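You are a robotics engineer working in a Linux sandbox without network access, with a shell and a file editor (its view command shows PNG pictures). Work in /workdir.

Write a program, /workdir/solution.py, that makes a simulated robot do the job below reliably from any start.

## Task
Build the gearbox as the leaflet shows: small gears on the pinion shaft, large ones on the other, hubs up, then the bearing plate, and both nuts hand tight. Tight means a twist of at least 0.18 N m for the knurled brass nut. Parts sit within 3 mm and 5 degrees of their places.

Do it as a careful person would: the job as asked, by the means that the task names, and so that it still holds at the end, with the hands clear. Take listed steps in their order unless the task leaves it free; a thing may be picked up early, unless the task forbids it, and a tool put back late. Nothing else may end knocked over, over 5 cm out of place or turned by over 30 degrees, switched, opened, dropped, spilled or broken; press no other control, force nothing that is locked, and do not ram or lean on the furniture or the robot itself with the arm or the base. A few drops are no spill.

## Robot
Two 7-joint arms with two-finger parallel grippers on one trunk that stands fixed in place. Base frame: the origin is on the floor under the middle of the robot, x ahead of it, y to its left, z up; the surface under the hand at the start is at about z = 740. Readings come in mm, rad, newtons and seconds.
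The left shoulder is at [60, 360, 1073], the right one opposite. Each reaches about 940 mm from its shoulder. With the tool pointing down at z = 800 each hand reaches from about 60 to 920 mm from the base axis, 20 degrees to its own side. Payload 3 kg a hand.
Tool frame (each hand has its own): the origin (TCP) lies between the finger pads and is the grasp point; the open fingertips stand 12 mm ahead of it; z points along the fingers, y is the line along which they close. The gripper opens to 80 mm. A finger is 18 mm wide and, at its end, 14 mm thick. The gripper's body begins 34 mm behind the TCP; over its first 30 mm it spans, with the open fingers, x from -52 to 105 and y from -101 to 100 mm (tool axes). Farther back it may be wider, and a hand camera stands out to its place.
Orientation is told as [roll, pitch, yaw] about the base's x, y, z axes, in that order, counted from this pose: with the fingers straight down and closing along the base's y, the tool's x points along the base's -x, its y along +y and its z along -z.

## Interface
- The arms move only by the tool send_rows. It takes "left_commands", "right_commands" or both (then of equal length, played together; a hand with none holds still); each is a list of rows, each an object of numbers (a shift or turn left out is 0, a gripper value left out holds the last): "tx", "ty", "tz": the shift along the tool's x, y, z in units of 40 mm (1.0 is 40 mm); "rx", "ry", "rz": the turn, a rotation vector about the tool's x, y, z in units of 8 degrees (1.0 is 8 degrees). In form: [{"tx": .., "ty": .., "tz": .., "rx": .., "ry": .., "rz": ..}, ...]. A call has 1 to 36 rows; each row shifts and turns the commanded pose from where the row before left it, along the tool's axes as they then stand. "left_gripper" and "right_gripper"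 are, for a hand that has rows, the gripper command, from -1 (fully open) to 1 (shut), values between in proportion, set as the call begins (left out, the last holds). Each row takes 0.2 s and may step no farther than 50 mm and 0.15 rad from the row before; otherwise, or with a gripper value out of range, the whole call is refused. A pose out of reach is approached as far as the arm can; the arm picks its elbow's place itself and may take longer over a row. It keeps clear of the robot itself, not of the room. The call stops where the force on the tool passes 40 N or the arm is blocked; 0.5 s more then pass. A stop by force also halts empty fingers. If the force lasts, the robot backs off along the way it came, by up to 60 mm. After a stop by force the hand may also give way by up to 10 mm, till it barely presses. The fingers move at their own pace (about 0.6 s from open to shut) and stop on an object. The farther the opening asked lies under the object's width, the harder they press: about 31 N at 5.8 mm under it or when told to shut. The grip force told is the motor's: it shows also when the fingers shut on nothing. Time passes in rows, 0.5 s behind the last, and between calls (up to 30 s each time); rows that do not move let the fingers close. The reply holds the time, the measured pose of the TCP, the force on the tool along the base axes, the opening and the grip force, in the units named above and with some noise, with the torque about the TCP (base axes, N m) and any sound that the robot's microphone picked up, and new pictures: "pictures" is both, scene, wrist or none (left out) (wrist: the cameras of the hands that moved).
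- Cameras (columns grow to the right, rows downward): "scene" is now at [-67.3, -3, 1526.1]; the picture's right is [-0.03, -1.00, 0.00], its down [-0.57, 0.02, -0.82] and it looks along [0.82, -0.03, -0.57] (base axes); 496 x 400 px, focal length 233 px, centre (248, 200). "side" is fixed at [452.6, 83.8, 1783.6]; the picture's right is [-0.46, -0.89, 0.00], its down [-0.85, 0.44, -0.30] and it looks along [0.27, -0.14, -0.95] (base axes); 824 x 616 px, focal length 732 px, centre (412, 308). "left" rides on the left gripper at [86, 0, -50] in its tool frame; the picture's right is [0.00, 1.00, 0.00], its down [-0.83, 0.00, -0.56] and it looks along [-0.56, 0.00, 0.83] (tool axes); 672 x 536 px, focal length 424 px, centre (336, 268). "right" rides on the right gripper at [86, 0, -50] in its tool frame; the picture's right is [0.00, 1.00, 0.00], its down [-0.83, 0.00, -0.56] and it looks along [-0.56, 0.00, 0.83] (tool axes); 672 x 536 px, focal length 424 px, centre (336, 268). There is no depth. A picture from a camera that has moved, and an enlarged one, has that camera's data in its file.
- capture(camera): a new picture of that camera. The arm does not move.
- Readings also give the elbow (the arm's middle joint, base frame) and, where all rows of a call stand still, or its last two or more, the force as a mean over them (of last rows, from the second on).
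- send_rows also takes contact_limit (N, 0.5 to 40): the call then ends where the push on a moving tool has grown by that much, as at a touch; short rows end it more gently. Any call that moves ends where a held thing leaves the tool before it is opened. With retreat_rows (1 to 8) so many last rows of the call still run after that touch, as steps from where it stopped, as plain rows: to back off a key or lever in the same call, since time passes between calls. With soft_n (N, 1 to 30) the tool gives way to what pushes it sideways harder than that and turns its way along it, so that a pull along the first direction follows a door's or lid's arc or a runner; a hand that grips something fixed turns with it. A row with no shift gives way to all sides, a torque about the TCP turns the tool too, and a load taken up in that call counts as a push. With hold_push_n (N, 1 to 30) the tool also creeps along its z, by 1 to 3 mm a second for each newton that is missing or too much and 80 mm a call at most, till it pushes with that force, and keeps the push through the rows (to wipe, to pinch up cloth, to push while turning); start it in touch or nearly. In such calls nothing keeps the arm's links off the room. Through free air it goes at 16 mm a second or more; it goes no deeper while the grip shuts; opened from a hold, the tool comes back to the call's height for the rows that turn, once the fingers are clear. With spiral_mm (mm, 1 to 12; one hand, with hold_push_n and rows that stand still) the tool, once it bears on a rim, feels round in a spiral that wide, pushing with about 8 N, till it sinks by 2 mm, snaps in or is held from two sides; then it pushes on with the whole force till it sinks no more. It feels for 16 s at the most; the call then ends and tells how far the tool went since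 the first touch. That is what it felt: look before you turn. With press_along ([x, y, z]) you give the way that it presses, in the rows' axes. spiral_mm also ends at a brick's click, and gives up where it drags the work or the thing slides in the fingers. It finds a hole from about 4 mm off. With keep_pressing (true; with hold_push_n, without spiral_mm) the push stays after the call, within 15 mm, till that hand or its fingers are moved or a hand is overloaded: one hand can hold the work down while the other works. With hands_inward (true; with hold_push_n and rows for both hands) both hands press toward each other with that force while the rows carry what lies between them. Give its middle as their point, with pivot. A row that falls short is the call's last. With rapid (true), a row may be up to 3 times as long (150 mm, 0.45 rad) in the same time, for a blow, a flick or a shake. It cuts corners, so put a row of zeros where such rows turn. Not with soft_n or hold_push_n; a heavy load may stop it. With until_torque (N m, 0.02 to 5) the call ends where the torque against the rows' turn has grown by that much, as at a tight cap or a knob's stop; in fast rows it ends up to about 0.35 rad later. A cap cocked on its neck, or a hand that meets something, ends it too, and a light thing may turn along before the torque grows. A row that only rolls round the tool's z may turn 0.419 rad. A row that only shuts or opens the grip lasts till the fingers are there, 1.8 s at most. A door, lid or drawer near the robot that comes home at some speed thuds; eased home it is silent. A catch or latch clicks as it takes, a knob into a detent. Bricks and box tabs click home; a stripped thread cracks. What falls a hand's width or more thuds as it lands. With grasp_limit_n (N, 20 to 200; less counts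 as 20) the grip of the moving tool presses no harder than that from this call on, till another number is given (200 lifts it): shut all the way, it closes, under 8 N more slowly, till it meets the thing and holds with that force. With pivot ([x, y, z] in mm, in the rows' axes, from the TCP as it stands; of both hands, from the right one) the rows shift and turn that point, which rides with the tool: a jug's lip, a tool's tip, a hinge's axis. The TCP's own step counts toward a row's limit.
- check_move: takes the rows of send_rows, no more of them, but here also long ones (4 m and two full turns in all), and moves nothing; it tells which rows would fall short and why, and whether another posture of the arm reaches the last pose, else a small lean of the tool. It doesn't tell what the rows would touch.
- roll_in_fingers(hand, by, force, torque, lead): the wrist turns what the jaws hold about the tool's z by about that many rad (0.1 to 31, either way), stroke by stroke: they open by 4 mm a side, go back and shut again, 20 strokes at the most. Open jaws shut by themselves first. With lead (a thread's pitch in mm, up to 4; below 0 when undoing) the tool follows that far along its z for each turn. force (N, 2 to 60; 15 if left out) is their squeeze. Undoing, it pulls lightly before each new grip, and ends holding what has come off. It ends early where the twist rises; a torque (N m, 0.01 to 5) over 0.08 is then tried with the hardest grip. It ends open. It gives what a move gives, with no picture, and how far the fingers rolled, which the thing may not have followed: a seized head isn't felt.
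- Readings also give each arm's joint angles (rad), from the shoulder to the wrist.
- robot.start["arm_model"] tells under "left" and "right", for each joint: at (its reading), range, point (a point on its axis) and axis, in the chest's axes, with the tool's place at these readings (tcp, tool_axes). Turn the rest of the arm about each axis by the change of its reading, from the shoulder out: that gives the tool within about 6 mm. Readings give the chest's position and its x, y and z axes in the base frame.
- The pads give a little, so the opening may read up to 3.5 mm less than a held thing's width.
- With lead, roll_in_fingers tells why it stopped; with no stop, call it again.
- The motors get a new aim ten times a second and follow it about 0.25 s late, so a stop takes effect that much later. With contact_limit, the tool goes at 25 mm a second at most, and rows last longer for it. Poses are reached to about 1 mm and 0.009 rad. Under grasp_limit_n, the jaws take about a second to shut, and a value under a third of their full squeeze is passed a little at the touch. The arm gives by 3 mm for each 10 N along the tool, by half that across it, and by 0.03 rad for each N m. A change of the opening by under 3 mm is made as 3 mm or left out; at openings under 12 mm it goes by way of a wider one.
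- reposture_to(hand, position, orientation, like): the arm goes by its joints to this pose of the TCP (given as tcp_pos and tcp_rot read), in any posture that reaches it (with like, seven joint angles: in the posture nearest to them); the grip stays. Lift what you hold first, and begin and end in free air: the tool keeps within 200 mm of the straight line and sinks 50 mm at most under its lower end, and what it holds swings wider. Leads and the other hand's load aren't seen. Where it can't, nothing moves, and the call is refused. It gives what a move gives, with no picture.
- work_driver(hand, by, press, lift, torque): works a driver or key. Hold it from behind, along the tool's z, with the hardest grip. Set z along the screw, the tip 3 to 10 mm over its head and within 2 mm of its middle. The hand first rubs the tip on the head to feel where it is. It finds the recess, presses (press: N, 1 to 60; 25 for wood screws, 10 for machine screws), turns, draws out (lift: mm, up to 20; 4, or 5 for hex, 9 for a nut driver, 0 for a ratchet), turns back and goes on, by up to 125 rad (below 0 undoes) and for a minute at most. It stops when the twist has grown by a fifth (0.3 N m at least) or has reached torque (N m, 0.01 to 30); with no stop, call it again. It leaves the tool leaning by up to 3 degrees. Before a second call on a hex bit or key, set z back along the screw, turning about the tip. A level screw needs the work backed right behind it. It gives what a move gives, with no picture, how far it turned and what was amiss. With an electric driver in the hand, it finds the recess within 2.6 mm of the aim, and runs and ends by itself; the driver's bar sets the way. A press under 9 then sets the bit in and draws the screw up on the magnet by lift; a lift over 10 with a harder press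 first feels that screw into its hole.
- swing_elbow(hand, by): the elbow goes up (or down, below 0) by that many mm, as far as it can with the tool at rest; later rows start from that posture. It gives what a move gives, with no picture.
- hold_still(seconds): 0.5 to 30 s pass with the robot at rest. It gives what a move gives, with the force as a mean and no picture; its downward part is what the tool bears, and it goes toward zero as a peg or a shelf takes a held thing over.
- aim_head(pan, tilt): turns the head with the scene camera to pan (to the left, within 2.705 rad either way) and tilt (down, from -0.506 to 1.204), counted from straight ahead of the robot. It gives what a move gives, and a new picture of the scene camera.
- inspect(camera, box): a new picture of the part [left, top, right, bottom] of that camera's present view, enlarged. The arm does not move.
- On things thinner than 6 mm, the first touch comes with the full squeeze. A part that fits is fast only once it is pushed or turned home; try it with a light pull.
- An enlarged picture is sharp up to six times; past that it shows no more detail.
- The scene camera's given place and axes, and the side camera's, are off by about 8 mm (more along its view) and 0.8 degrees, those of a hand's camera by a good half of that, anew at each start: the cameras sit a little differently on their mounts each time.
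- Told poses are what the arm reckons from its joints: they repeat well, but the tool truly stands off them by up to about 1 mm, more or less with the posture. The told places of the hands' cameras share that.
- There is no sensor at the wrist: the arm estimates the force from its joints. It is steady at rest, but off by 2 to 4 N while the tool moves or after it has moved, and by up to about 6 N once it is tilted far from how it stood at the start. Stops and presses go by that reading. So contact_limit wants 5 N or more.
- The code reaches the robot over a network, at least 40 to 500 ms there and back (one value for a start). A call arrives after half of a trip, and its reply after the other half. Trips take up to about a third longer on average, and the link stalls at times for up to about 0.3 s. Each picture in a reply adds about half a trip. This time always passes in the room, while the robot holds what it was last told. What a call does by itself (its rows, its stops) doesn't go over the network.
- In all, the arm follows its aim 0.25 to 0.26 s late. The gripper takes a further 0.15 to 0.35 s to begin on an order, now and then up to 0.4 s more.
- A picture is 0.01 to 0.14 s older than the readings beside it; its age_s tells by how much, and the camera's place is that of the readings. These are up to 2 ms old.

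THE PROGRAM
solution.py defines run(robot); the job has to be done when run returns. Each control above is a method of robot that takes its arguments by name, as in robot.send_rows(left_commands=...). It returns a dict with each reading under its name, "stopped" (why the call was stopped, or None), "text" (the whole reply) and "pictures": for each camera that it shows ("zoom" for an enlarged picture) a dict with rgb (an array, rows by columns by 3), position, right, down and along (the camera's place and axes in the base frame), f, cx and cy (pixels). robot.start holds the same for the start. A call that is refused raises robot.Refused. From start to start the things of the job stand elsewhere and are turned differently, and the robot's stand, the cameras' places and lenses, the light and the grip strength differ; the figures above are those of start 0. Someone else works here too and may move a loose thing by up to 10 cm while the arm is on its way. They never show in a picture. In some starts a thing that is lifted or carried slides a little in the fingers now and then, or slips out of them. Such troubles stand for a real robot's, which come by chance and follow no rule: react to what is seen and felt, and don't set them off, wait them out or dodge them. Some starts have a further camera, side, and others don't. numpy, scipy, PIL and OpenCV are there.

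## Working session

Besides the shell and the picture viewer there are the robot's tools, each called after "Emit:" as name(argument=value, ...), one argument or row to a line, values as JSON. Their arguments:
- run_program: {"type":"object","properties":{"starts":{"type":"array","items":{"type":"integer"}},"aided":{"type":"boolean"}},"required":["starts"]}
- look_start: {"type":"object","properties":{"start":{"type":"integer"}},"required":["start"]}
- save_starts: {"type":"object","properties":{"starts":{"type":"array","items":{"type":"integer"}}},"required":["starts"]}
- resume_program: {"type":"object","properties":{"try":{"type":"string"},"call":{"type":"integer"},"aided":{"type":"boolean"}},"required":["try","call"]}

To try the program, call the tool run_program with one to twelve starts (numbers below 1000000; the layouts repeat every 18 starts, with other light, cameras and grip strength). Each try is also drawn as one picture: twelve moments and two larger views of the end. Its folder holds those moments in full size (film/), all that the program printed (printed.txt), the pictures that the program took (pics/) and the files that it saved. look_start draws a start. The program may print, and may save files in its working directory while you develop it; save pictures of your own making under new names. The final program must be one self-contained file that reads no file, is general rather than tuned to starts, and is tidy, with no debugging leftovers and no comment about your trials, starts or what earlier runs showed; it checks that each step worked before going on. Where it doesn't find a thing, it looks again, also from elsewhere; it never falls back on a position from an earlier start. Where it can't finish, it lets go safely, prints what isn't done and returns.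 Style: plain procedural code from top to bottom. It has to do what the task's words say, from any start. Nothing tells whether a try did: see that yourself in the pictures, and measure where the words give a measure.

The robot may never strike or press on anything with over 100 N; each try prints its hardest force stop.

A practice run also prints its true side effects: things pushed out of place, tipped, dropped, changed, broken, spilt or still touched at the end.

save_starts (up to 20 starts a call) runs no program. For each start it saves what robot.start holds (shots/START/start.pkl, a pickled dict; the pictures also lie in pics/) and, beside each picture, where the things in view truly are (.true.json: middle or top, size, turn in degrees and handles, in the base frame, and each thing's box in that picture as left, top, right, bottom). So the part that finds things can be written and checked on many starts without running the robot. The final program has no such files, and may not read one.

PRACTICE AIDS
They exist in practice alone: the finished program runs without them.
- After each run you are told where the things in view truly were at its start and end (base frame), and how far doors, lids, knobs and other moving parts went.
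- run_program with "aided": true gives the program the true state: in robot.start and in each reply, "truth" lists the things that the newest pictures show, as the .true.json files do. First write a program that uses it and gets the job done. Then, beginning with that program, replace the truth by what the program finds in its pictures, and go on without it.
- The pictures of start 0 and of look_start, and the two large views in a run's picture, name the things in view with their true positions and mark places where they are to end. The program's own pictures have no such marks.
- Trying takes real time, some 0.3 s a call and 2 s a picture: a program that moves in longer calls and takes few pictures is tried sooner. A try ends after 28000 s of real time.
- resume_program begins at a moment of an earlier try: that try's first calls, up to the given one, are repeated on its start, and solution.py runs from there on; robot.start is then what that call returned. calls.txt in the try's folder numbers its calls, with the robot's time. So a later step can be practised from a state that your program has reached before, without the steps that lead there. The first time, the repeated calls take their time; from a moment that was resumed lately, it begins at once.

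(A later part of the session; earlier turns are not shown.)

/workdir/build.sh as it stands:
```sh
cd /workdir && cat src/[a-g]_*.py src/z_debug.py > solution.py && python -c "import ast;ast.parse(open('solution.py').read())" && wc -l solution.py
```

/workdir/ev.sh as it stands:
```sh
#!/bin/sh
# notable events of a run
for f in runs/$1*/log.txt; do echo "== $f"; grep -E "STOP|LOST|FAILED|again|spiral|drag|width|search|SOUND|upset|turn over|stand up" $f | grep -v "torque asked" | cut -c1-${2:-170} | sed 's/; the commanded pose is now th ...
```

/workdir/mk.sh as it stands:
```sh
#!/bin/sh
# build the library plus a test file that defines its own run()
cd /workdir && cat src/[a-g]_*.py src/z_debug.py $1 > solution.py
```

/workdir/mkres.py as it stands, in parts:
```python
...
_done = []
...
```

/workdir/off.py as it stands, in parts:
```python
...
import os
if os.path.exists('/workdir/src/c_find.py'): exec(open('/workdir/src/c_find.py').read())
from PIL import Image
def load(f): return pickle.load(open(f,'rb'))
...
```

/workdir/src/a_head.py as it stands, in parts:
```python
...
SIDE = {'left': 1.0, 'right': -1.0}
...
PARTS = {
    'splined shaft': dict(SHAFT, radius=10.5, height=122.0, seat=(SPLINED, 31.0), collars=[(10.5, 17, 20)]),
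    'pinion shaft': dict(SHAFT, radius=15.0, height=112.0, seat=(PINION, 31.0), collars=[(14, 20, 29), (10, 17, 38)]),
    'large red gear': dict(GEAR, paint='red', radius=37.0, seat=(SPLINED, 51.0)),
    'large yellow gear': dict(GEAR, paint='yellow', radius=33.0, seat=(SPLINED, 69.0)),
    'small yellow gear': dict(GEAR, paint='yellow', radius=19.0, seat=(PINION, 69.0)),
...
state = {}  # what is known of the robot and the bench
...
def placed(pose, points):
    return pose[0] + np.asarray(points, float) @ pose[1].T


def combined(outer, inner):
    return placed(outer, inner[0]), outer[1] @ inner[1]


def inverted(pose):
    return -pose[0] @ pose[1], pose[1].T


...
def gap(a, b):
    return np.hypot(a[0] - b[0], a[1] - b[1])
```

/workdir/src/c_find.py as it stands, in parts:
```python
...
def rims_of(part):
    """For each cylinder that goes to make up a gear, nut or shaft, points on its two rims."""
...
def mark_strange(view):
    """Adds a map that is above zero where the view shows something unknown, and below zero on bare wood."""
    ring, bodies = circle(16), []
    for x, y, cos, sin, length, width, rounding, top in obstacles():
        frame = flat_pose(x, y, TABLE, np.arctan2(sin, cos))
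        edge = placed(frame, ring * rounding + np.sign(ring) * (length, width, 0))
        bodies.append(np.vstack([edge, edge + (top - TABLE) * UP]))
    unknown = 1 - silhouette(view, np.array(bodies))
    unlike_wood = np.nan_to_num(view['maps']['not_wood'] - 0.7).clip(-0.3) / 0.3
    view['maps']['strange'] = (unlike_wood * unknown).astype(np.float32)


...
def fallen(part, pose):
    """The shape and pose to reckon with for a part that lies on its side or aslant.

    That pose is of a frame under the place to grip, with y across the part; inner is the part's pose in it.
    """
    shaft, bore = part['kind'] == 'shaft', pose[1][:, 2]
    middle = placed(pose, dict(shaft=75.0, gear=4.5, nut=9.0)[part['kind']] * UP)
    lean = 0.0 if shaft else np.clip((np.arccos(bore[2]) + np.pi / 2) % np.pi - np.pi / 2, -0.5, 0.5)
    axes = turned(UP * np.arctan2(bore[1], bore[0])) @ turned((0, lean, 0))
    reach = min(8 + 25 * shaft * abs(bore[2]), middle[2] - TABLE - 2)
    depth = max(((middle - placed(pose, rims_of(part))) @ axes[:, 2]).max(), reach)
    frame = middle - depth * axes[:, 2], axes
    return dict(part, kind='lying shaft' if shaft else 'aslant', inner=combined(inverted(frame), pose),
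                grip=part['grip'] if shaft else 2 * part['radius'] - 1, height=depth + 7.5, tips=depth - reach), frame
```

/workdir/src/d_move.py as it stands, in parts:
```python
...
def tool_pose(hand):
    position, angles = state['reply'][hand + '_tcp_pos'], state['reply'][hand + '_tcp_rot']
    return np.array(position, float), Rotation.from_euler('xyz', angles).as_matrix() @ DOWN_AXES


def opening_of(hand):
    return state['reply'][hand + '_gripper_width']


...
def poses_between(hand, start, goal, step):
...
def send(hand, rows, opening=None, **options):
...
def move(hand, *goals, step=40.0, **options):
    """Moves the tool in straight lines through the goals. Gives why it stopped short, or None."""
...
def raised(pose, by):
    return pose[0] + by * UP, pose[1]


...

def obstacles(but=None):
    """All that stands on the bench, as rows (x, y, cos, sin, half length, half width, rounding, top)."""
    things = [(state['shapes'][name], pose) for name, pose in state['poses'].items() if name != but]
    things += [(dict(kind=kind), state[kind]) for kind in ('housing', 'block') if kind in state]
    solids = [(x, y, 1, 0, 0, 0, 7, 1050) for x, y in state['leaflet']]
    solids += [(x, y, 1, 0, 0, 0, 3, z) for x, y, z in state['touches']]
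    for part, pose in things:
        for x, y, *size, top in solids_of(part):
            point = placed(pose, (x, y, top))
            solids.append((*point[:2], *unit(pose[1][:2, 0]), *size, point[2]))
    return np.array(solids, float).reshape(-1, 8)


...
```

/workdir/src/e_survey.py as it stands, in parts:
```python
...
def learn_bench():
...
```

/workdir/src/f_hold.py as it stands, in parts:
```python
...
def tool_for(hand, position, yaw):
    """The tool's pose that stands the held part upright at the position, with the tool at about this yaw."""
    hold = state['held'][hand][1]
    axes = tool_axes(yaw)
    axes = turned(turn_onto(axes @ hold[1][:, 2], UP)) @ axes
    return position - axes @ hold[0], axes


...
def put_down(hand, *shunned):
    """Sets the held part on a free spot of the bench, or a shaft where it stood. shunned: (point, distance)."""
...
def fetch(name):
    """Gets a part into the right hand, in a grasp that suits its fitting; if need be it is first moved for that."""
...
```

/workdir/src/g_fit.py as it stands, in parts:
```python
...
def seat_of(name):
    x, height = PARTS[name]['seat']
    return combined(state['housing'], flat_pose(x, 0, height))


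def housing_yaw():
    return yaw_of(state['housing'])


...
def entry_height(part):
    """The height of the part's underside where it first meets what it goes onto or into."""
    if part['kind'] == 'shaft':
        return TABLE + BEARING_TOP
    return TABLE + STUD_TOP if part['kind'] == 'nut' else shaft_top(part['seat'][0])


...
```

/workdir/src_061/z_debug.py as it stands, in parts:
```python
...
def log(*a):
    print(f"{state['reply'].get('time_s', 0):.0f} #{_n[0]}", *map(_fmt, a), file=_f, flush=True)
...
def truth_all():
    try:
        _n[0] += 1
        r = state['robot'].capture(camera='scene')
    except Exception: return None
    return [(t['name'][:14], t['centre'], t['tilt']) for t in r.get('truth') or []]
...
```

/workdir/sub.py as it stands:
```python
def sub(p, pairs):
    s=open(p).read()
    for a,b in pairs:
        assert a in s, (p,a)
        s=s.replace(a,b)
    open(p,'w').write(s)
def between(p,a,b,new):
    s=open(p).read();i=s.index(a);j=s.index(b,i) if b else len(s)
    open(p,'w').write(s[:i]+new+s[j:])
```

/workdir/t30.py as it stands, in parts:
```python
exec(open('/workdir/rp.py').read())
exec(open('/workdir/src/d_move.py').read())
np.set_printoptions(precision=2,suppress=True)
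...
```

View /workdir/pics/a.png

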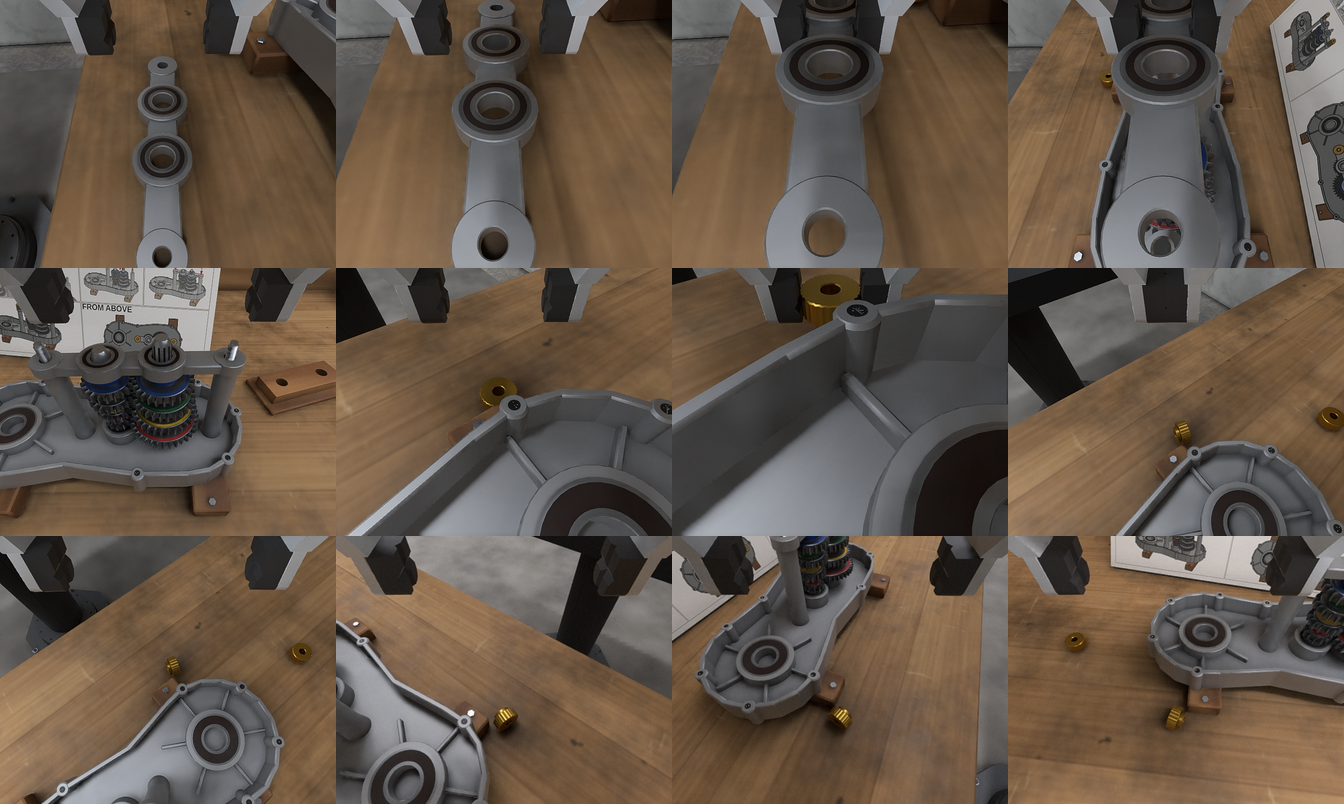

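```bash
cd /workdir && sh build.sh
```

```text
1667 solution.py
```

Emit:
run_program(
  starts=[128,116],
  aided=true,
)

```text
start 128: the program ran to its end; ended at 1039 s after 345 calls; force stops 0; side effects: none; picture: runs/062_start128/film.png
truly, at the start (base frame, mm): pinion shaft middle [844.0, -264.0, 804.0], turned -73.0 degrees; splined shaft middle [864.0, -330.0, 809.0], turned -73.0 degrees; large red marked gear middle [605.0, -259.0, 749.0], turned -48.0 degrees; large yellow marked gear middle [711.0, 165.0, 749.0], turned -76.0 degrees; small yellow marked gear middle [577.0, -361.0, 749.0], turned 85.0 degrees; large green marked gear middle [719.0, -245.0, 749.0], turned -136.0 degrees; small green marked gear middle [610.0, 206.0, 749.0], turned 101.0 degrees; large blue marked gear middle [725.0, -373.0, 749.0], turned 167.0 degrees; small blue marked gear middle [750.0, 320.0, 749.0], turned 140.0 degrees; bearing plate middle [625.0, -40.0, 746.0], turned -94.0 degrees; knurled brass nut middle [663.0, 96.0, 747.0], turned 0.0 degrees; knurled brass nut middle [757.0, 246.0, 747.0], turned -9.0 degrees; shaft block middle [854.0, -297.0, 752.0], turned -73.0 degrees
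truly, at the end (base frame, mm): pinion shaft middle [760.0, -46.0, 827.0], turned -73.0 degrees; splined shaft middle [760.0, -94.0, 832.0], turned -76.0 degrees; large red marked gear middle [760.0, -94.0, 800.0], turned -3.0 degrees; large yellow marked gear middle [760.0, -94.0, 818.0], turned -30.0 degrees; small yellow marked gear middle [760.0, -46.0, 818.0], turned 117.0 degrees; large green marked gear middle [760.0, -94.0, 836.0], turned -90.0 degrees; small green marked gear middle [760.0, -46.0, 836.0], turned 155.0 degrees; large blue marked gear middle [760.0, -94.0, 854.0], turned -142.0 degrees; small blue marked gear middle [760.0, -46.0, 854.0], turned -170.0 degrees; bearing plate middle [760.0, -75.0, 870.0], turned -89.0 degrees; knurled brass nut middle [760.0, -148.0, 881.0], turned -82.0 degrees; knurled brass nut middle [760.0, -2.0, 881.0], turned 33.0 degrees

start 116: the program ran to its end; ended at 1092 s after 349 calls; force stops 0; side effects: none; picture: runs/062_start116/film.png
truly, at the start (base frame, mm): pinion shaft middle [841.0, -244.0, 804.0], turned -95.0 degrees; splined shaft middle [835.0, -314.0, 809.0], turned -95.0 degrees; large red marked gear middle [622.0, -242.0, 749.0], turned -53.0 degrees; large yellow marked gear middle [706.0, 182.0, 749.0], turned -89.0 degrees; small yellow marked gear middle [623.0, -345.0, 749.0], turned 112.0 degrees; large green marked gear middle [735.0, -238.0, 749.0], turned -161.0 degrees; small green marked gear middle [602.0, 210.0, 749.0], turned 136.0 degrees; large blue marked gear middle [725.0, -377.0, 749.0], turned -157.0 degrees; small blue marked gear middle [716.0, 302.0, 749.0], turned 157.0 degrees; bearing plate middle [573.0, -37.0, 746.0], turned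 -81.0 degrees; knurled brass nut middle [688.0, 13.0, 747.0], turned 21.0 degrees; knurled brass nut middle [778.0, 220.0, 747.0], turned -13.0 degrees
truly, at the end (base frame, mm): pinion shaft middle [760.0, -46.0, 827.0], turned -96.0 degrees; splined shaft middle [760.0, -94.0, 832.0], turned -100.0 degrees; large red marked gear middle [760.0, -94.0, 800.0], turned -5.0 degrees; large yellow marked gear middle [760.0, -94.0, 818.0], turned -32.0 degrees; small yellow marked gear middle [760.0, -46.0, 818.0], turned 165.0 degrees; large green marked gear middle [760.0, -94.0, 836.0], turned -113.0 degrees; small green marked gear middle [760.0, -46.0, 836.0], turned -172.0 degrees; large blue marked gear middle [760.0, -94.0, 854.0], turned -111.0 degrees; small blue marked gear middle [760.0, -46.0, 854.0], turned -156.0 degrees; bearing plate middle [761.0, -75.0, 870.0], turned -90.0 degrees; knurled brass nut middle [760.0, -2.0, 881.0], turned 66.0 degrees; knurled brass nut middle [760.0, -148.0, 881.0], turned 21.0 degrees
```

```bash
cd /workdir && sh ev.sh 062 200; grep -A14 "come down.*first nut" runs/062_start128/log.txt | cut -c1-200 | head -50
```

```text
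== runs/062_start116/log.txt
314 #156   again 22 False
321 #159 search small green gear right ((603.1 210.1 950) 0.796 -0.300) True ()
581 #281    STOP  row 3 (right hand): it sank and bears again, or is held from two sides ((479.8 400.4 999.4) (760.2 -147.9 896.2))
581 #281   spiral 881.2 [760.2 -147.9 896.2] stopped in row 3 (right hand): it sank and bears again, or is held from two sides ent since the first touch: [0
stopped in row 3 (right hand): it sank and bears again, or is held from two sides
764 #293    STOP  row 5 (right hand): the torque grew by the amount asked ((479.7 400.4 999.4) (760.5 -147.8 892.7))
773 #298    STOP  row 16 (right hand): the torque grew by the amount asked ((479.8 400.4 999.4) (760.4 -148.1 892.8))
780 #303 drag second nut [-70.0 0.000 0.000]
830 #310   dragged [-67.2 -0.708 -1.64] None
862 #325    STOP  row 3 (right hand): it sank and bears again, or is held from two sides ((480.2 398.4 999.8) (760.5 -1.30 896.8))
862 #325   spiral 881.8 [760.5 -1.30 896.8] stopped in row 3 (right hand): it sank and bears again, or is held from two sides t since the first touch: [-0.7
stopped in row 3 (right hand): it sank and bears again, or is held from two sides
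1069 #337    STOP  row 4 (right hand): the torque grew by the amount asked ((480.2 398.4 999.8) (760.3 -2.30 892.7))
== runs/062_start128/log.txt
434 #237    STOP  row 3 (right hand): the held thing left the tool ((479.2 399.5 1000.3) (591.2 -5.80 863.0))
434 #239 LOST bearing plate [591.7 -5.80 862.8] ((bearing plate (582.0 -6.00 746.0) 0))
437 #241 search bearing plate right ((591.7 -5.80 950) 1.49 -0.300) True ()
718 #281    STOP  row 3 (right hand): the torque grew by the amount asked ((479.3 399.0 1000.3) (760.3 -148.0 893.2))
723 #286    STOP  row 3 (right hand): the torque grew by the amount asked ((479.3 398.9 1000.3) (760.3 -147.9 893.3))
785 #319    STOP  row 3 (right hand): it sank and bears again, or is held from two sides ((480.4 399.1 1001.0) (760.0 -1.80 896.6))
785 #319   spiral 881.6 [760.0 -1.80 896.6] stopped in row 3 (right hand): it sank and bears again, or is held from two sides e first touch: [0.0, 0.0, 0.0]
stopped in row 3 (right hand): it sank and bears again, or is held from two sides
1022 #333    STOP  row 3 (right hand): the torque grew by the amount asked ((480.5 399.0 1001.0) (760.3 -2.40 892.8))
1028 #338    STOP  row 5 (right hand): the torque grew by the amount asked ((480.5 399.0 1001.0) (760.3 -1.90 892.5))
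466 #257 come down right first nut [663.5 94.9 755.0] (2.63 [0.000 -0.000 0.000]) room 8.00 (43.0 0)
472 #259   sight first nut nut [663.7 95.8 740.0] 1.000
481 #264   hold first nut [0.205 -0.103 14.50] was [0.197 0.000 14.80] 1.000 25.1 (TRUE (([-1.04 -0.221 7.40] 0)))
486 #266   hold first nut [0.227 -0.049 14.64] was [0.205 -0.103 14.50] 0.881 25.1 (TRUE (([0.015 -0.415 7.40] 0)))
488 #268 inserted first nut True 882.1 seat 874.0 entry 890.0 (-1.40 1.000 3.40) (TRUE (([-0.285 0.185 7.70] 0)))
555 #271   roll 8.06 None 15.90 [760.3 -147.7 898.3] None
623 #273   roll 4.90 None 12.57 [760.4 -148.0 896.3] None
695 #275   roll 2.40 None 8.38 [760.1 -148.0 894.5] None
714 #277    STOP roll_in_fingers the twist at the wrist rose to the torque asked for ((479.3 398.9 1000.3) (759.9 -148.3 894.3))
714 #278   roll 0.734 the twist at the wrist rose to the torque asked for 0.716 [759.9 -148.3 894.3] (((760.0 -148.0 881.0) -68.0))
718 #281    STOP send_rows stopped in row 3 (right hand): the torque grew by the amount asked; the commanded pose is now the measured one ((479.3 399.0 1000.3) (760.3 -148.0 893.2))
718 #282   twist 0.240 stopped in row 3 (right hand): the torque grew by the amount 36.4 [760.3 -148.0 893.2] (((760.0 -148.0 881.0) -77.0))
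723 #286    STOP send_rows stopped in row 3 (right hand): the torque grew by the amount asked; the commanded pose is now the measured one ((479.3 398.9 1000.3) (760.3 -147.9 893.3))
723 #287   twist 0.450 stopped in row 3 (right hand): the torque grew by the amount 35.4 [760.3 -147.9 893.3] (((760.0 -148.0 881.0) -82.0))
729 #291   seated first nut 0.596 0.137 (((760.0 -148.0 881.0) -82.0 0) ((757.0 246.0 747.0) -9.00 0))
```

```bash
cd /workdir && cat mkres.py; ls runs/062_start128/*.pkl; grep -n "" runs/061_start128/calls.txt | sed -n '262,272p'; python - <<'E'
import json
for n in (299,301,306,308,311,314):
    import glob
    f=glob.glob(f'/workdir/runs/061_start128/pics/{n}_*.json')[0]
    d=json.load(open(f)); print(n,{k:d[k] for k in d if k in('position','time_s','age_s')})
E
```

```text
# mkres.py RUN PKL LOSTNAME extra.py : solution that resumes with the state in a kept view
import sys,pickle,base64,glob,os
run,pk,extra=sys.argv[1:4]
d=pickle.load(open(sorted(glob.glob(f'runs/{run}/{pk}*.pkl'))[0],'rb'))
st={k:d[k] for k in ('mount','gains','housing','poses','block','leaflet','fitted')};st['stood']=d['sockets']
open('xr.py','w').write(f'''
def learn_bench():
    import base64
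    state.update(_pk.loads(base64.b64decode({base64.b64encode(pickle.dumps(st))!r})), working='right')
    _done.extend(state['fitted']); state['fitted'] = []
_done = []
_fp = fit_part
def fit_part(name):
    if name in _done: return True
    if {extra}: raise RuntimeError('the test is over')
    return _fp(name)
''')
os.system('sh mk.sh xr.py')
runs/062_start128/v0251_hold.pkl
runs/062_start128/v0300_hold.pkl
runs/062_start128/v0302_hold.pkl
262:262 473.8 s send_rows
263:263 474.7 s send_rows
264:264 476.8 s send_rows
265:265 477.6 s send_rows
266:266 479.2 s send_rows
267:267 480.1 s send_rows
268:268 485.7 s send_rows
269:269 491.0 s send_rows
270:270 491.8 s send_rows
271:271 495.0 s send_rows
272:272 495.9 s send_rows
299 {'position': [624.8, -94.5, 986.6], 'age_s': 0.036}
301 {'position': [735.2, 46.2, 875.4], 'age_s': 0.049}
306 {'position': [734.8, 46.3, 831.2], 'age_s': 0.045}
308 {'position': [738.1, 25.7, 970.3], 'age_s': 0.035}
311 {'position': [722.9, 37.7, 1024.7], 'age_s': 0.028}
314 {'position': [731.0, 150.4, 970.4], 'age_s': 0.021}
```

```bash
cd /workdir && python mkres.py 062_start128 v0251 "name == 'second nut'" && python - <<'E'
from sub import *
sub('xr.py',[("    _done.extend(","    state['fitted'].append('bearing plate'); state['poses']['bearing plate'] = seat_of('bearing plate'); state['poses'].pop('first nut')\n    _done.extend("),
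("    if name in _done: return True\n","    if name in _done: return True\n    log('truth', truth_all())\n")])
E
sh mk.sh xr.py
```

```text
(no output)
```

Emit:
resume_program(
  try="061_start128",
  call=265,
  aided=true,
)

```text
start 128: the program ran to its end; ended at 900 s after 99 calls; force stops 0; side effects: none; picture: runs/063_start128/film.png
truly, at the start (base frame, mm): pinion shaft middle [844.0, -264.0, 804.0], turned -73.0 degrees; splined shaft middle [864.0, -330.0, 809.0], turned -73.0 degrees; large red marked gear middle [605.0, -259.0, 749.0], turned -48.0 degrees; large yellow marked gear middle [711.0, 165.0, 749.0], turned -76.0 degrees; small yellow marked gear middle [577.0, -361.0, 749.0], turned 85.0 degrees; large green marked gear middle [719.0, -245.0, 749.0], turned -136.0 degrees; small green marked gear middle [610.0, 206.0, 749.0], turned 101.0 degrees; large blue marked gear middle [725.0, -373.0, 749.0], turned 167.0 degrees; small blue marked gear middle [750.0, 320.0, 749.0], turned 140.0 degrees; bearing plate middle [625.0, -40.0, 746.0], turned -94.0 degrees; knurled brass nut middle [663.0, 96.0, 747.0], turned 0.0 degrees; knurled brass nut middle [757.0, 246.0, 747.0], turned -9.0 degrees; shaft block middle [854.0, -297.0, 752.0], turned -73.0 degrees
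truly, at the end (base frame, mm): pinion shaft middle [760.0, -46.0, 827.0], turned -69.0 degrees; splined shaft middle [760.0, -94.0, 832.0], turned -77.0 degrees; large red marked gear middle [760.0, -94.0, 800.0], turned -6.0 degrees; large yellow marked gear middle [760.0, -94.0, 818.0], turned -33.0 degrees; small yellow marked gear middle [760.0, -46.0, 818.0], turned 122.0 degrees; large green marked gear middle [760.0, -94.0, 836.0], turned -95.0 degrees; small green marked gear middle [760.0, -46.0, 836.0], turned 161.0 degrees; large blue marked gear middle [760.0, -94.0, 854.0], turned -150.0 degrees; small blue marked gear middle [760.0, -46.0, 854.0], turned -173.0 degrees; bearing plate middle [760.0, -75.0, 870.0], turned -89.0 degrees; knurled brass nut middle [760.0, -148.0, 881.0], turned 12.0 degrees; knurled brass nut middle [757.0, 246.0, 747.0], turned -9.0 degrees
Stopped, as the test is over. Not fitted: second nut
```

```bash
cd /workdir && cut -c1-260 runs/063_start128/log.txt | head -70
```

```text
478 #0 poses {second nut: [756.5 245.3 740.0], splined shaft: [760.4 -94.1 771.0], pinion shaft: [760.5 -46.1 771.0], large red gear: [760.4 -94.1 791.0], large yellow gear: [760.4 -94.1 809.0], small yellow gear: [760.5 -46.1 809.0], large green gear: [760.4 
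478 #1 truth ((pinion shaft (760.0 -46.0 827.0) 0) (splined shaft (760.0 -94.0 832.0) 0) (large red mark (760.0 -94.0 800.0) 0) (large yellow m (760.0 -94.0 818.0) 0) (small yellow m (760.0 -46.0 818.0) 0) (large green ma (760.0 -94.0 836.0) 0) (small green ma
480 #3 search first nut right ((670.7 79.7 950) 2.47 -0.300) False ([663.6 98.7 750.0])
500 #10   silhouette [662.8 98.0 752.0] [0.272 0.961 -0.043] 0.771 -0.820 0.995 ((-3596.4 0.209) (-3369.6 0.115))
500 #10 examine first nut [663.6 98.7 750.0] True (((663.0 97.0 753.0) -18.00 90) ((757.0 246.0 747.0) -9.00 0))
500 #10 drag first nut [-17.22 41.6 0.000]
500 #10 come down left first nut [662.3 96.4 770.5] (-0.483 [0.000 -0.000 0.000]) room 6.27 (0.000 0)
513 #13   touch [662.9 96.7 777.8] (-0.400 -1.30 -0.700)
517 #16 search first nut left ((662.5 96.7 950) -0.482 -0.300) False ()
520 #18 search first nut left ((662.5 96.7 950) -0.800 -0.300) False ()
524 #20 search first nut left ((590 290 1040) 0.000 -0.100) False ()
528 #22 search first nut left ((790 210 1000) -1.20 0.000) False ()
532 #24 search first nut left ((770 250 1000) 0.000 0.000) False ()
536 #26 search first nut left ((580 100 960) 0.000 -0.300) False ()
540 #28 search first nut left ((640 400 980) 0.000 -0.300) False ()
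543 #30 search first nut left ((780 380 980) 0.000 -0.100) False ()
547 #32 search first nut left ((660 120 980) -1.20 -0.100) False ()
551 #34 search first nut left ((780 120 980) 0.000 0.000) False ()
558 #37 search first nut right ((600 -290 1040) 0.000 -0.100) False ()
562 #39 search first nut right ((560 -60 1000) 0.000 -0.100) False ()
566 #41 search first nut right ((620 -420 980) 0.000 -0.300) False ()
569 #43 search first nut right ((780 -400 980) 0.000 -0.100) False ()
573 #45 search first nut right ((780 -290 980) 1.20 -0.100) False ()
578 #47 search first nut right ((560 -200 960) 0.000 -0.300) False ()
582 #49 search first nut right ((640 -150 980) 1.20 -0.100) True ()
582 #49 come down right first nut [661.8 96.1 757.0] (-1.07 [-0.103 -0.125 0.000]) room 4.20 (43.0 -4)
608 #55   hold first nut [-1.22 -0.744 23.5] was [-1.94 -0.516 18.62] 0.171 22.7 (TRUE (([0.703 -1.02 5.10] 88)))
608 #55 put down first nut [630.0 100.0 740.0] -1.07
610 #56    STOP send_rows stopped in row 3 (right hand): the held thing left the tool; the commanded pose is now the measured one ((480.8 400.0 999.8) (626.6 104.3 784.4))
610 #58 LOST first nut [626.7 104.1 784.2] ((knurled brass  (632.0 93.0 747.0) 0) (knurled brass  (757.0 246.0 747.0) 0))
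615 #60 search first nut right ((626.7 104.1 950) -1.07 -0.300) True ()
615 #60 come down right first nut [632.5 92.8 755.0] (0.455 [0.000 -0.000 0.000]) room 10.58 (43.0 0)
620 #62   sight first nut nut [632.6 92.8 740.0] 0.906
624 #64   sight first nut nut [632.3 93.0 740.0] 1.000
630 #68   hold first nut [-0.078 -0.220 15.14] was [-0.082 -0.000 15.20] 0.902 24.8 (TRUE (([0.325 -0.405 8.00] 0)))
635 #70   hold first nut [-0.051 -0.077 15.79] was [-0.078 -0.220 15.14] 0.951 24.8 (TRUE (([-0.115 0.484 8.40] 0)))
638 #72 inserted first nut True 881.9 seat 874.0 entry 890.0 (-0.600 1.10 2.60) (TRUE (([-0.138 0.183 8.70] 0)))
716 #75   roll 7.91 None 8.39 [760.2 -148.3 899.0] None
786 #77   roll 6.24 None 8.39 [760.3 -148.0 897.8] None
853 #79   roll 4.57 None 18.85 [760.2 -147.8 894.4] None
875 #81    STOP roll_in_fingers the twist at the wrist rose to the torque asked for ((480.7 400.1 999.7) (759.8 -148.3 893.3))
875 #82   roll 0.823 the twist at the wrist rose to the torque asked for 1.94 [759.8 -148.3 893.3] (((760.0 -148.0 881.0) 31.0))
882 #85    STOP send_rows stopped in row 5 (right hand): the torque grew by the amount asked; the commanded pose is now the measured one ((480.7 400.1 999.7) (760.0 -148.1 893.1))
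882 #86   twist 0.240 stopped in row 5 (right hand): the torque grew by the amount 35.7 [760.0 -148.1 893.1] (((760.0 -148.0 881.0) 22.0))
889 #90    STOP send_rows stopped in row 10 (right hand): the torque grew by the amount asked; the commanded pose is now the measured one ((480.7 400.1 999.7) (760.0 -148.3 893.3))
889 #91   twist 0.450 stopped in row 10 (right hand): the torque grew by the amoun 36.2 [760.0 -148.3 893.3] (((760.0 -148.0 881.0) 12.00))
895 #95   seated first nut 0.635 -0.092 (((760.0 -148.0 881.0) 12.00 0) ((757.0 246.0 747.0) -9.00 0))
895 #96 truth ((pinion shaft (760.0 -46.0 827.0) 0) (splined shaft (760.0 -94.0 832.0) 0) (large red mark (760.0 -94.0 800.0) 0) (large yellow m (760.0 -94.0 818.0) 0) (small yellow m (760.0 -46.0 818.0) 0) (large green ma (760.0 -94.0 836.0) 0) (small green m
895 #97 FAILED the test is over ((pinion shaft (760.0 -46.0 827.0) 0) (splined shaft (760.0 -94.0 832.0) 0) (large red mark (760.0 -94.0 800.0) 0) (large yellow m (760.0 -94.0 818.0) 0) (small yellow m (760.0 -46.0 818.0) 0) (large green ma (760.0 -94.0 836.0)
```

```bash
cd /workdir && python - <<'E'
from sub import *
sub('src/c_find.py',[
("""    depth = max(((middle - placed(pose, rims_of(part))) @ axes[:, 2]).max(), reach)
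    frame = middle - depth * axes[:, 2], axes
    return dict(part, kind='lying shaft' if shaft else 'aslant', inner=combined(inverted(frame), pose),
                grip=part['grip'] if shaft else 2 * part['radius'] - 1, height=depth + 7.5, tips=depth - reach), frame
""","""    heights = (placed(pose, rims_of(part)) - middle) @ axes[:, 2]
    depth = max(-heights.min(), reach)
    frame = middle - depth * axes[:, 2], axes
    shape = dict(part, inner=combined(inverted(frame), pose), tips=depth - reach)
    if shaft:
        return dict(shape, kind='lying shaft', height=depth + 7.5), frame
    return dict(shape, kind='aslant', height=depth + heights.max() + 3, grip=2 * part['radius'] - 1), frame
"""),
("rounding, top in obstacles():","rounding, top in obstacles(touched=False):"),
])
sub('src/d_move.py',[
("def obstacles(but=None):","def obstacles(but=None, touched=True):"),
("for x, y, z in state['touches']]","for x, y, z in state['touches'] if touched]"),
])
E
sh mk.sh xr.py
```

```text
(no output)
```

Emit:
resume_program(
  try="061_start128",
  call=265,
  aided=true,
)

```text
start 128: the program ran to its end; ended at 809 s after 80 calls; force stops 0; side effects: none; picture: runs/064_start128/film.png
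truly, at the start (base frame, mm): pinion shaft middle [844.0, -264.0, 804.0], turned -73.0 degrees; splined shaft middle [864.0, -330.0, 809.0], turned -73.0 degrees; large red marked gear middle [605.0, -259.0, 749.0], turned -48.0 degrees; large yellow marked gear middle [711.0, 165.0, 749.0], turned -76.0 degrees; small yellow marked gear middle [577.0, -361.0, 749.0], turned 85.0 degrees; large green marked gear middle [719.0, -245.0, 749.0], turned -136.0 degrees; small green marked gear middle [610.0, 206.0, 749.0], turned 101.0 degrees; large blue marked gear middle [725.0, -373.0, 749.0], turned 167.0 degrees; small blue marked gear middle [750.0, 320.0, 749.0], turned 140.0 degrees; bearing plate middle [625.0, -40.0, 746.0], turned -94.0 degrees; knurled brass nut middle [663.0, 96.0, 747.0], turned 0.0 degrees; knurled brass nut middle [757.0, 246.0, 747.0], turned -9.0 degrees; shaft block middle [854.0, -297.0, 752.0], turned -73.0 degrees
truly, at the end (base frame, mm): pinion shaft middle [760.0, -46.0, 827.0], turned -69.0 degrees; splined shaft middle [760.0, -94.0, 832.0], turned -77.0 degrees; large red marked gear middle [760.0, -94.0, 800.0], turned -6.0 degrees; large yellow marked gear middle [760.0, -94.0, 818.0], turned -33.0 degrees; large green marked gear middle [760.0, -94.0, 836.0], turned -95.0 degrees; small green marked gear middle [760.0, -46.0, 836.0], turned 161.0 degrees; large blue marked gear middle [760.0, -94.0, 854.0], turned -150.0 degrees; small blue marked gear middle [760.0, -46.0, 854.0], turned -173.0 degrees; bearing plate middle [760.0, -75.0, 870.0], turned -89.0 degrees; knurled brass nut middle [760.0, -148.0, 881.0], turned 161.0 degrees; knurled brass nut middle [757.0, 246.0, 747.0], turned -9.0 degrees
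Stopped, as the test is over. Not fitted: second nut
```

```bash
cd /workdir && cut -c1-200 runs/064_start128/log.txt | sed -n 3,40p
```

```text
480 #3 search first nut right ((670.7 79.7 950) 2.47 -0.300) False ([662.9 98.8 750.0])
500 #10   silhouette [662.7 98.0 752.2] [0.245 0.968 -0.051] 0.772 -0.812 0.996 ((-3563.1 0.219) (-3357.2 0.108))
500 #10 examine first nut [662.9 98.8 750.0] True (((663.0 97.0 753.0) -18.00 90) ((757.0 246.0 747.0) -9.00 0))
500 #10 drag first nut [-17.22 41.6 0.000]
509 #11 come down right first nut [660.5 92.5 780.7] (-0.058 [-0.017 -0.299 0.000]) room 10.00 (0.000 0)
522 #15   dragged [-17.49 41.6 -23.9] None
526 #18 search first nut right ((642.2 134.4 950) -0.056 -0.300) True ()
526 #18 come down right first nut [667.3 115.1 755.0] (2.35 [0.000 -0.000 0.000]) room 11.00 (43.0 0)
533 #20   sight first nut upturned nut [668.0 114.6 740.0] 0.708
542 #25   hold first nut [-0.211 -0.000 15.30] (TRUE (([-1.43 0.856 7.90] 180)))
542 #25 turn over first nut right
547 #27   hold first nut [-0.211 -0.000 15.30] (TRUE (([-1.03 0.201 8.20] 180)))
554 #30   hold first nut [-0.211 -0.000 15.30] (TRUE (([-1.06 0.061 7.70] 90)))
561 #32   meeting (([610.2 8.10 874.6] (-1.000 2.30 0.900)) ([609.3 -8.60 874.2] (-4.50 -1.30 0.300))) None
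564 #34   passed ((25.1 (-1.000 2.40 0.900)) (45.1 (-4.70 -1.000 0.800)))
575 #37 put down first nut [590.0 180.0 740.0] 0.787
577 #39   hold first nut [0.011 0.245 16.54] was [0.000 0.000 15.00] 0.585 25.1 (TRUE (([0.764 -0.037 9.50] 1)))
585 #43 come down right first nut [590.0 180.0 755.0] (0.780 [0.000 -0.000 0.000]) room 27.0 (43.0 0)
590 #45   sight first nut nut [590.1 179.3 740.0] 1.000
594 #47   sight first nut nut [590.1 179.3 740.0] 0.981
600 #51   hold first nut [0.721 -0.056 14.65] was [0.706 -0.018 14.50] 1.000 25.1 (TRUE (([0.850 0.120 7.40] 0)))
606 #53   hold first nut [0.741 -0.093 14.33] was [0.721 -0.056 14.65] 0.951 25.1 (TRUE (([0.487 0.382 7.60] 0)))
609 #55 inserted first nut True 882.1 seat 874.0 entry 890.0 (-0.100 0.500 1.70) (TRUE (([0.577 0.187 7.40] 0)))
678 #58   roll 8.07 None 18.85 [760.2 -148.0 897.0] None
756 #60   roll 4.32 None 16.75 [759.5 -148.5 894.6] None
784 #62    STOP roll_in_fingers the twist at the wrist rose to the torque asked for ((479.6 400.0 1000.3) (760.4 -148.1 893.6))
784 #63   roll 0.987 the twist at the wrist rose to the torque asked for 2.27 [760.4 -148.1 893.6] (((760.0 -148.0 881.0) -177.0))
792 #66    STOP send_rows stopped in row 5 (right hand): the torque grew by the amount asked; the commanded pose is now the measured one ((479.6 400.0 1000.3) (760.5 -147.6 893.7))
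792 #67   twist 0.240 stopped in row 5 (right hand): the torque grew by the amount 35.9 [760.5 -147.6 893.7] (((760.0 -148.0 881.0) 169.0))
798 #71    STOP send_rows stopped in row 3 (right hand): the torque grew by the amount asked; the commanded pose is now the measured one ((479.6 400.1 1000.3) (760.3 -148.4 894.0))
798 #72   twist 0.450 stopped in row 3 (right hand): the torque grew by the amount 35.3 [760.3 -148.4 894.0] (((760.0 -148.0 881.0) 161.0))
804 #76   seated first nut 0.654 0.002 (((760.0 -148.0 881.0) 161.0 0) ((757.0 246.0 747.0) -9.00 0))
804 #77 truth ((pinion shaft (760.0 -46.0 827.0) 0) (splined shaft (760.0 -94.0 832.0) 0) (large red mark (760.0 -94.0 800.0) 0) (large yellow m (760.0 -94.0 818.0) 0) (small yellow m (760.0 -46.0 818
804 #78 FAILED the test is over ((pinion shaft (760.0 -46.0 827.0) 0) (splined shaft (760.0 -94.0 832.0) 0) (large red mark (760.0 -94.0 800.0) 0) (large yellow m (760.0 -94.0 818.0) 0) (small yellow 
```

```bash
cd /workdir && cat > x9.py <<'E'

# test: loose parts are dropped again and again, on the way up or early on their way
_rng = np.random.default_rng()
def _drop(name):
    part = PARTS[name]; seat = seat_of(name)
    goal = tool_for('right', np.array([seat[0][0], seat[0][1], entry_height(part) + 15]), housing_yaw())
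    up = raised(tool_pose('right'), max(goal[0][2] + 3 - tool_pose('right')[0][2], 60))
    goal = raised(goal, up[0][2] - goal[0][2])
    path = poses_between('right', raised(tool_pose('right'), 40), up, 20.0) + poses_between('right', up, goal, 20.0)
    path = [p for p in path if gap(p[0], seat[0]) > 110] or path[:3]
    k = int(_rng.integers(1, len(path) + 1))
    move('right', *path[:k], step=21.0)
    if opening_of('right') < part['grip'] - 4: del state['held']['right']; return
    del state['held']['right']
    here = tool_pose('right')[0]
    move('right', *(path[k:k + 2] or [path[-1]]), step=21.0, opening=part['grip'] + 5)
    send('right', [{}] * 8)
    key = name.replace(' gear', '').replace('first ', '').replace('second ', '')
    log('DROP', name, here, [t[1:] for t in truth_all() or [] if key[:14] in t[0] or 'nut' in name and 'brass' in t[0]])
def run(robot):
    state.update(robot=robot, reply=robot.start, aim={}, held={}, poses={}, shapes=dict(PARTS), fitted=[],
                 leaflet=[], touches=[], stood={},
                 mount={hand: np.zeros(6) for hand in SIDE}, gains={hand: np.ones(3) for hand in SIDE})
    learn_bench()
    for name in _NAMES:
        try:
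            fetch(name)
            for _ in range(_COUNT):
                _drop(name); fetch(name); log('GOT', name)
            put_down('right')
        except RuntimeError as why:
            log('FAILED', why); print(why)
            for hand in list(state['held']): put_down(hand)
            if name in state['poses'] and 'inner' in state['shapes'][name]: pass
_NAMES = ['first nut', 'second nut']
_COUNT = 5
E
sh mk.sh x9.py
```

```text
(no output)
```

Emit:
run_program(
  starts=[0,1,2,3,4,5],
  aided=true,
)

```text
start 0: the program ran to its end; ended at 733 s after 335 calls; force stops 0; side effects: none; picture: runs/065_start0/film.png
truly, at the start (base frame, mm): pinion shaft middle [855.0, -272.0, 804.0], turned -106.0 degrees; splined shaft middle [836.0, -339.0, 809.0], turned -106.0 degrees; large red marked gear middle [610.0, -265.0, 749.0], turned -63.0 degrees; large yellow marked gear middle [729.0, 220.0, 749.0], turned -114.0 degrees; small yellow marked gear middle [588.0, -374.0, 749.0], turned 106.0 degrees; large green marked gear middle [729.0, -214.0, 749.0], turned -147.0 degrees; small green marked gear middle [599.0, 206.0, 749.0], turned 134.0 degrees; large blue marked gear middle [717.0, -313.0, 749.0], turned -157.0 degrees; small blue marked gear middle [602.0, 299.0, 749.0], turned 171.0 degrees; bearing plate middle [629.0, -44.0, 746.0], turned -85.0 degrees; knurled brass nut middle [606.0, 116.0, 747.0], turned -13.0 degrees; knurled brass nut middle [895.0, 175.0, 747.0], turned -5.0 degrees
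truly, at the end (base frame, mm): pinion shaft middle [855.0, -272.0, 804.0], turned -106.0 degrees; splined shaft middle [836.0, -339.0, 809.0], turned -106.0 degrees; large red marked gear middle [610.0, -265.0, 749.0], turned -63.0 degrees; large yellow marked gear middle [729.0, 220.0, 749.0], turned -114.0 degrees; small yellow marked gear middle [588.0, -374.0, 749.0], turned 106.0 degrees; large green marked gear middle [729.0, -214.0, 749.0], turned -147.0 degrees; small green marked gear middle [599.0, 206.0, 749.0], turned 134.0 degrees; large blue marked gear middle [717.0, -313.0, 749.0], turned -157.0 degrees; small blue marked gear middle [602.0, 299.0, 749.0], turned 171.0 degrees; bearing plate middle [580.0, 87.0, 746.0], turned -59.0 degrees; knurled brass nut middle [608.0, 54.0, 758.0], turned 111.0 degrees; knurled brass nut middle [628.0, 183.0, 747.0], turned 41.0 degrees; shaft block middle [845.0, -306.0, 752.0], turned -106.0 degrees
the first nut could not be taken
the second nut could not be taken

start 1: the program ran to its end; ended at 728 s after 303 calls; force stops 0; side effects: none; picture: runs/065_start1/film.png
truly, at the start (base frame, mm): pinion shaft middle [887.0, -235.0, 804.0], turned -87.0 degrees; splined shaft middle [890.0, -305.0, 809.0], turned -87.0 degrees; large red marked gear middle [609.0, -213.0, 749.0], turned -58.0 degrees; large yellow marked gear middle [698.0, 169.0, 749.0], turned -106.0 degrees; small yellow marked gear middle [629.0, -318.0, 749.0], turned 63.0 degrees; large green marked gear middle [780.0, -245.0, 749.0], turned -171.0 degrees; small green marked gear middle [581.0, 186.0, 749.0], turned 140.0 degrees; large blue marked gear middle [786.0, -346.0, 749.0], turned -142.0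 degrees; small blue marked gear middle [714.0, 327.0, 749.0], turned 152.0 degrees; bearing plate middle [644.0, -37.0, 746.0], turned -98.0 degrees; knurled brass nut middle [580.0, -33.0, 747.0], turned 10.0 degrees; knurled brass nut middle [773.0, 150.0, 747.0], turned 13.0 degrees; shaft block middle [888.0, -270.0, 752.0], turned -87.0 degrees
truly, at the end (base frame, mm): pinion shaft middle [887.0, -235.0, 804.0], turned -87.0 degrees; splined shaft middle [890.0, -305.0, 809.0], turned -87.0 degrees; large red marked gear middle [609.0, -213.0, 749.0], turned -58.0 degrees; large yellow marked gear middle [698.0, 169.0, 749.0], turned -106.0 degrees; small yellow marked gear middle [629.0, -318.0, 749.0], turned 63.0 degrees; large green marked gear middle [780.0, -245.0, 749.0], turned -171.0 degrees; small green marked gear middle [581.0, 186.0, 749.0], turned 140.0 degrees; large blue marked gear middle [786.0, -346.0, 749.0], turned -142.0 degrees; small blue marked gear middle [714.0, 327.0, 749.0], turned 152.0 degrees; bearing plate middle [591.0, 106.0, 753.0], turned -124.0 degrees; knurled brass nut middle [545.0, 27.0, 747.0], turned -6.0 degrees; knurled brass nut middle [590.0, 3.0, 747.0], turned 13.0 degrees; leaflet middle [1058.0, 74.0, 873.0], turned -90.0 degrees
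the first nut could not be taken
the second nut is not to be found

start 2: the program ran to its end; ended at 984 s after 238 calls; force stops 0; side effects: none; picture: runs/065_start2/film.png
truly, at the start (base frame, mm): pinion shaft middle [844.0, -264.0, 804.0], turned -73.0 degrees; splined shaft middle [864.0, -330.0, 809.0], turned -73.0 degrees; large red marked gear middle [605.0, -259.0, 749.0], turned -48.0 degrees; large yellow marked gear middle [711.0, 165.0, 749.0], turned -76.0 degrees; small yellow marked gear middle [577.0, -361.0, 749.0], turned 85.0 degrees; large green marked gear middle [719.0, -245.0, 749.0], turned -136.0 degrees; small green marked gear middle [610.0, 206.0, 749.0], turned 101.0 degrees; large blue marked gear middle [725.0, -373.0, 749.0], turned 167.0 degrees; small blue marked gear middle [750.0, 320.0, 749.0], turned 140.0 degrees; bearing plate middle [625.0, -40.0, 746.0], turned -94.0 degrees; knurled brass nut middle [663.0, 96.0, 747.0], turned 0.0 degrees; knurled brass nut middle [757.0, 246.0, 747.0], turned -9.0 degrees; shaft block middle [854.0, -297.0, 752.0], turned -73.0 degrees
truly, at the end (base frame, mm): pinion shaft middle [844.0, -264.0, 804.0], turned -73.0 degrees; splined shaft middle [864.0, -330.0, 809.0], turned -73.0 degrees; large red marked gear middle [605.0, -259.0, 749.0], turned -48.0 degrees; large yellow marked gear middle [711.0, 165.0, 749.0], turned -76.0 degrees; small yellow marked gear middle [577.0, -361.0, 749.0], turned 85.0 degrees; large green marked gear middle [719.0, -245.0, 749.0], turned -136.0 degrees; small green marked gear middle [610.0, 206.0, 749.0], turned 101.0 degrees; large blue marked gear middle [725.0, -373.0, 749.0], turned 167.0 degrees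; small blue marked gear middle [750.0, 320.0, 749.0], turned 140.0 degrees; bearing plate middle [625.0, -40.0, 746.0], turned -94.0 degrees; knurled brass nut middle [663.0, 97.0, 747.0], turned 0.0 degrees; knurled brass nut middle [719.0, -33.0, 781.0], turned -49.0 degrees; leaflet middle [1012.0, 30.0, 873.0], turned -99.0 degrees
the first nut could not be taken
the second nut is not to be found

start 3: the program ran to its end; ended at 455 s after 254 calls; force stops 0; side effects: gb nut1 on the floor; picture: runs/065_start3/film.png
truly, at the start (base frame, mm): pinion shaft middle [848.0, -287.0, 804.0], turned -105.0 degrees; splined shaft middle [830.0, -354.0, 809.0], turned -105.0 degrees; large red marked gear middle [617.0, -287.0, 749.0], turned -60.0 degrees; large yellow marked gear middle [728.0, 180.0, 749.0], turned -128.0 degrees; small yellow marked gear middle [622.0, -428.0, 749.0], turned 104.0 degrees; large green marked gear middle [728.0, -263.0, 749.0], turned -121.0 degrees; small green marked gear middle [594.0, 200.0, 749.0], turned 121.0 degrees; large blue marked gear middle [698.0, -392.0, 749.0], turned 177.0 degrees; small blue marked gear middle [624.0, 312.0, 749.0], turned 120.0 degrees; bearing plate middle [589.0, -43.0, 746.0], turned -80.0 degrees; knurled brass nut middle [625.0, 102.0, 747.0], turned -19.0 degrees; knurled brass nut middle [706.0, 267.0, 747.0], turned 18.0 degrees
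truly, at the end (base frame, mm): pinion shaft middle [848.0, -287.0, 804.0], turned -105.0 degrees; splined shaft middle [830.0, -354.0, 809.0], turned -105.0 degrees; large red marked gear middle [617.0, -287.0, 749.0], turned -60.0 degrees; large yellow marked gear middle [728.0, 180.0, 749.0], turned -128.0 degrees; small yellow marked gear middle [622.0, -428.0, 749.0], turned 104.0 degrees; large green marked gear middle [728.0, -263.0, 749.0], turned -121.0 degrees; small green marked gear middle [594.0, 200.0, 749.0], turned 121.0 degrees; large blue marked gear middle [698.0, -392.0, 749.0], turned 177.0 degrees; small blue marked gear middle [624.0, 312.0, 749.0], turned 120.0 degrees; bearing plate middle [589.0, -43.0, 746.0], turned -80.0 degrees; knurled brass nut middle [640.0, 20.0, 747.0], turned -21.0 degrees; knurled brass nut middle [-762.0, 312.0, 13.0], turned 16.0 degrees; leaflet middle [1013.0, -4.0, 873.0], turned -86.0 degrees; shaft block middle [839.0, -320.0, 752.0], turned -105.0 degrees
the second nut is not to be found

start 4: the program ran to its end; ended at 428 s after 251 calls; force stops 0; side effects: none; picture: runs/065_start4/film.png
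truly, at the start (base frame, mm): pinion shaft middle [869.0, -232.0, 804.0], turned -117.0 degrees; splined shaft middle [837.0, -294.0, 809.0], turned -117.0 degrees; large red marked gear middle [604.0, -246.0, 749.0], turned -57.0 degrees; large yellow marked gear middle [716.0, 205.0, 749.0], turned -122.0 degrees; small yellow marked gear middle [723.0, -315.0, 749.0], turned 101.0 degrees; large green marked gear middle [732.0, -218.0, 749.0], turned -138.0 degrees; small green marked gear middle [574.0, 162.0, 749.0], turned 131.0 degrees; large blue marked gear middle [788.0, -403.0, 749.0], turned 175.0 degrees; small blue marked gear middle [574.0, 254.0, 749.0], turned 152.0 degrees; bearing plate middle [630.0, -28.0, 746.0], turned -104.0 degrees; knurled brass nut middle [680.0, 125.0, 747.0], turned 6.0 degrees; knurled brass nut middle [792.0, 191.0, 747.0], turned -1.0 degrees; shaft block middle [853.0, -263.0, 752.0], turned -117.0 degrees
truly, at the end (base frame, mm): pinion shaft middle [869.0, -232.0, 804.0], turned -117.0 degrees; splined shaft middle [837.0, -294.0, 809.0], turned -117.0 degrees; large red marked gear middle [604.0, -246.0, 749.0], turned -57.0 degrees; large yellow marked gear middle [716.0, 205.0, 749.0], turned -122.0 degrees; small yellow marked gear middle [723.0, -315.0, 749.0], turned 101.0 degrees; large green marked gear middle [732.0, -218.0, 749.0], turned -138.0 degrees; small green marked gear middle [574.0, 162.0, 749.0], turned 131.0 degrees; small blue marked gear middle [574.0, 254.0, 749.0], turned 152.0 degrees; bearing plate middle [630.0, -28.0, 746.0], turned -104.0 degrees; knurled brass nut middle [629.0, -171.0, 747.0], turned 118.0 degrees; knurled brass nut middle [640.0, 130.0, 747.0], turned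 7.0 degrees

start 5: the program ran to its end; ended at 491 s after 275 calls; force stops 0; side effects: none; picture: runs/065_start5/film.png
truly, at the start (base frame, mm): pinion shaft middle [866.0, -289.0, 804.0], turned -95.0 degrees; splined shaft middle [860.0, -359.0, 809.0], turned -95.0 degrees; large red marked gear middle [617.0, -220.0, 749.0], turned -68.0 degrees; large yellow marked gear middle [709.0, 176.0, 749.0], turned -86.0 degrees; small yellow marked gear middle [658.0, -422.0, 749.0], turned 111.0 degrees; large green marked gear middle [728.0, -232.0, 749.0], turned -144.0 degrees; small green marked gear middle [621.0, 168.0, 749.0], turned 122.0 degrees; large blue marked gear middle [739.0, -384.0, 749.0], turned 164.0 degrees; small blue marked gear middle [572.0, 252.0, 749.0], turned 155.0 degrees; bearing plate middle [588.0, -26.0, 746.0], turned -92.0 degrees; knurled brass nut middle [652.0, 51.0, 747.0], turned 15.0 degrees; knurled brass nut middle [731.0, 281.0, 747.0], turned 0.0 degrees
truly, at the end (base frame, mm): pinion shaft middle [866.0, -289.0, 804.0], turned -95.0 degrees; splined shaft middle [860.0, -359.0, 809.0], turned -95.0 degrees; large red marked gear middle [617.0, -220.0, 749.0], turned -68.0 degrees; large yellow marked gear middle [709.0, 176.0, 749.0], turned -86.0 degrees; small yellow marked gear middle [658.0, -422.0, 749.0], turned 111.0 degrees; large green marked gear middle [728.0, -232.0, 749.0], turned -144.0 degrees; small green marked gear middle [621.0, 168.0, 749.0], turned 122.0 degrees; large blue marked gear middle [739.0, -384.0, 749.0], turned 164.0 degrees; small blue marked gear middle [572.0, 252.0, 749.0], turned 155.0 degrees; bearing plate middle [588.0, -26.0, 746.0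], turned -92.0 degrees; knurled brass nut middle [629.0, -130.0, 747.0], turned -41.0 degrees; knurled brass nut middle [589.0, 109.0, 747.0], turned -131.0 degrees
```

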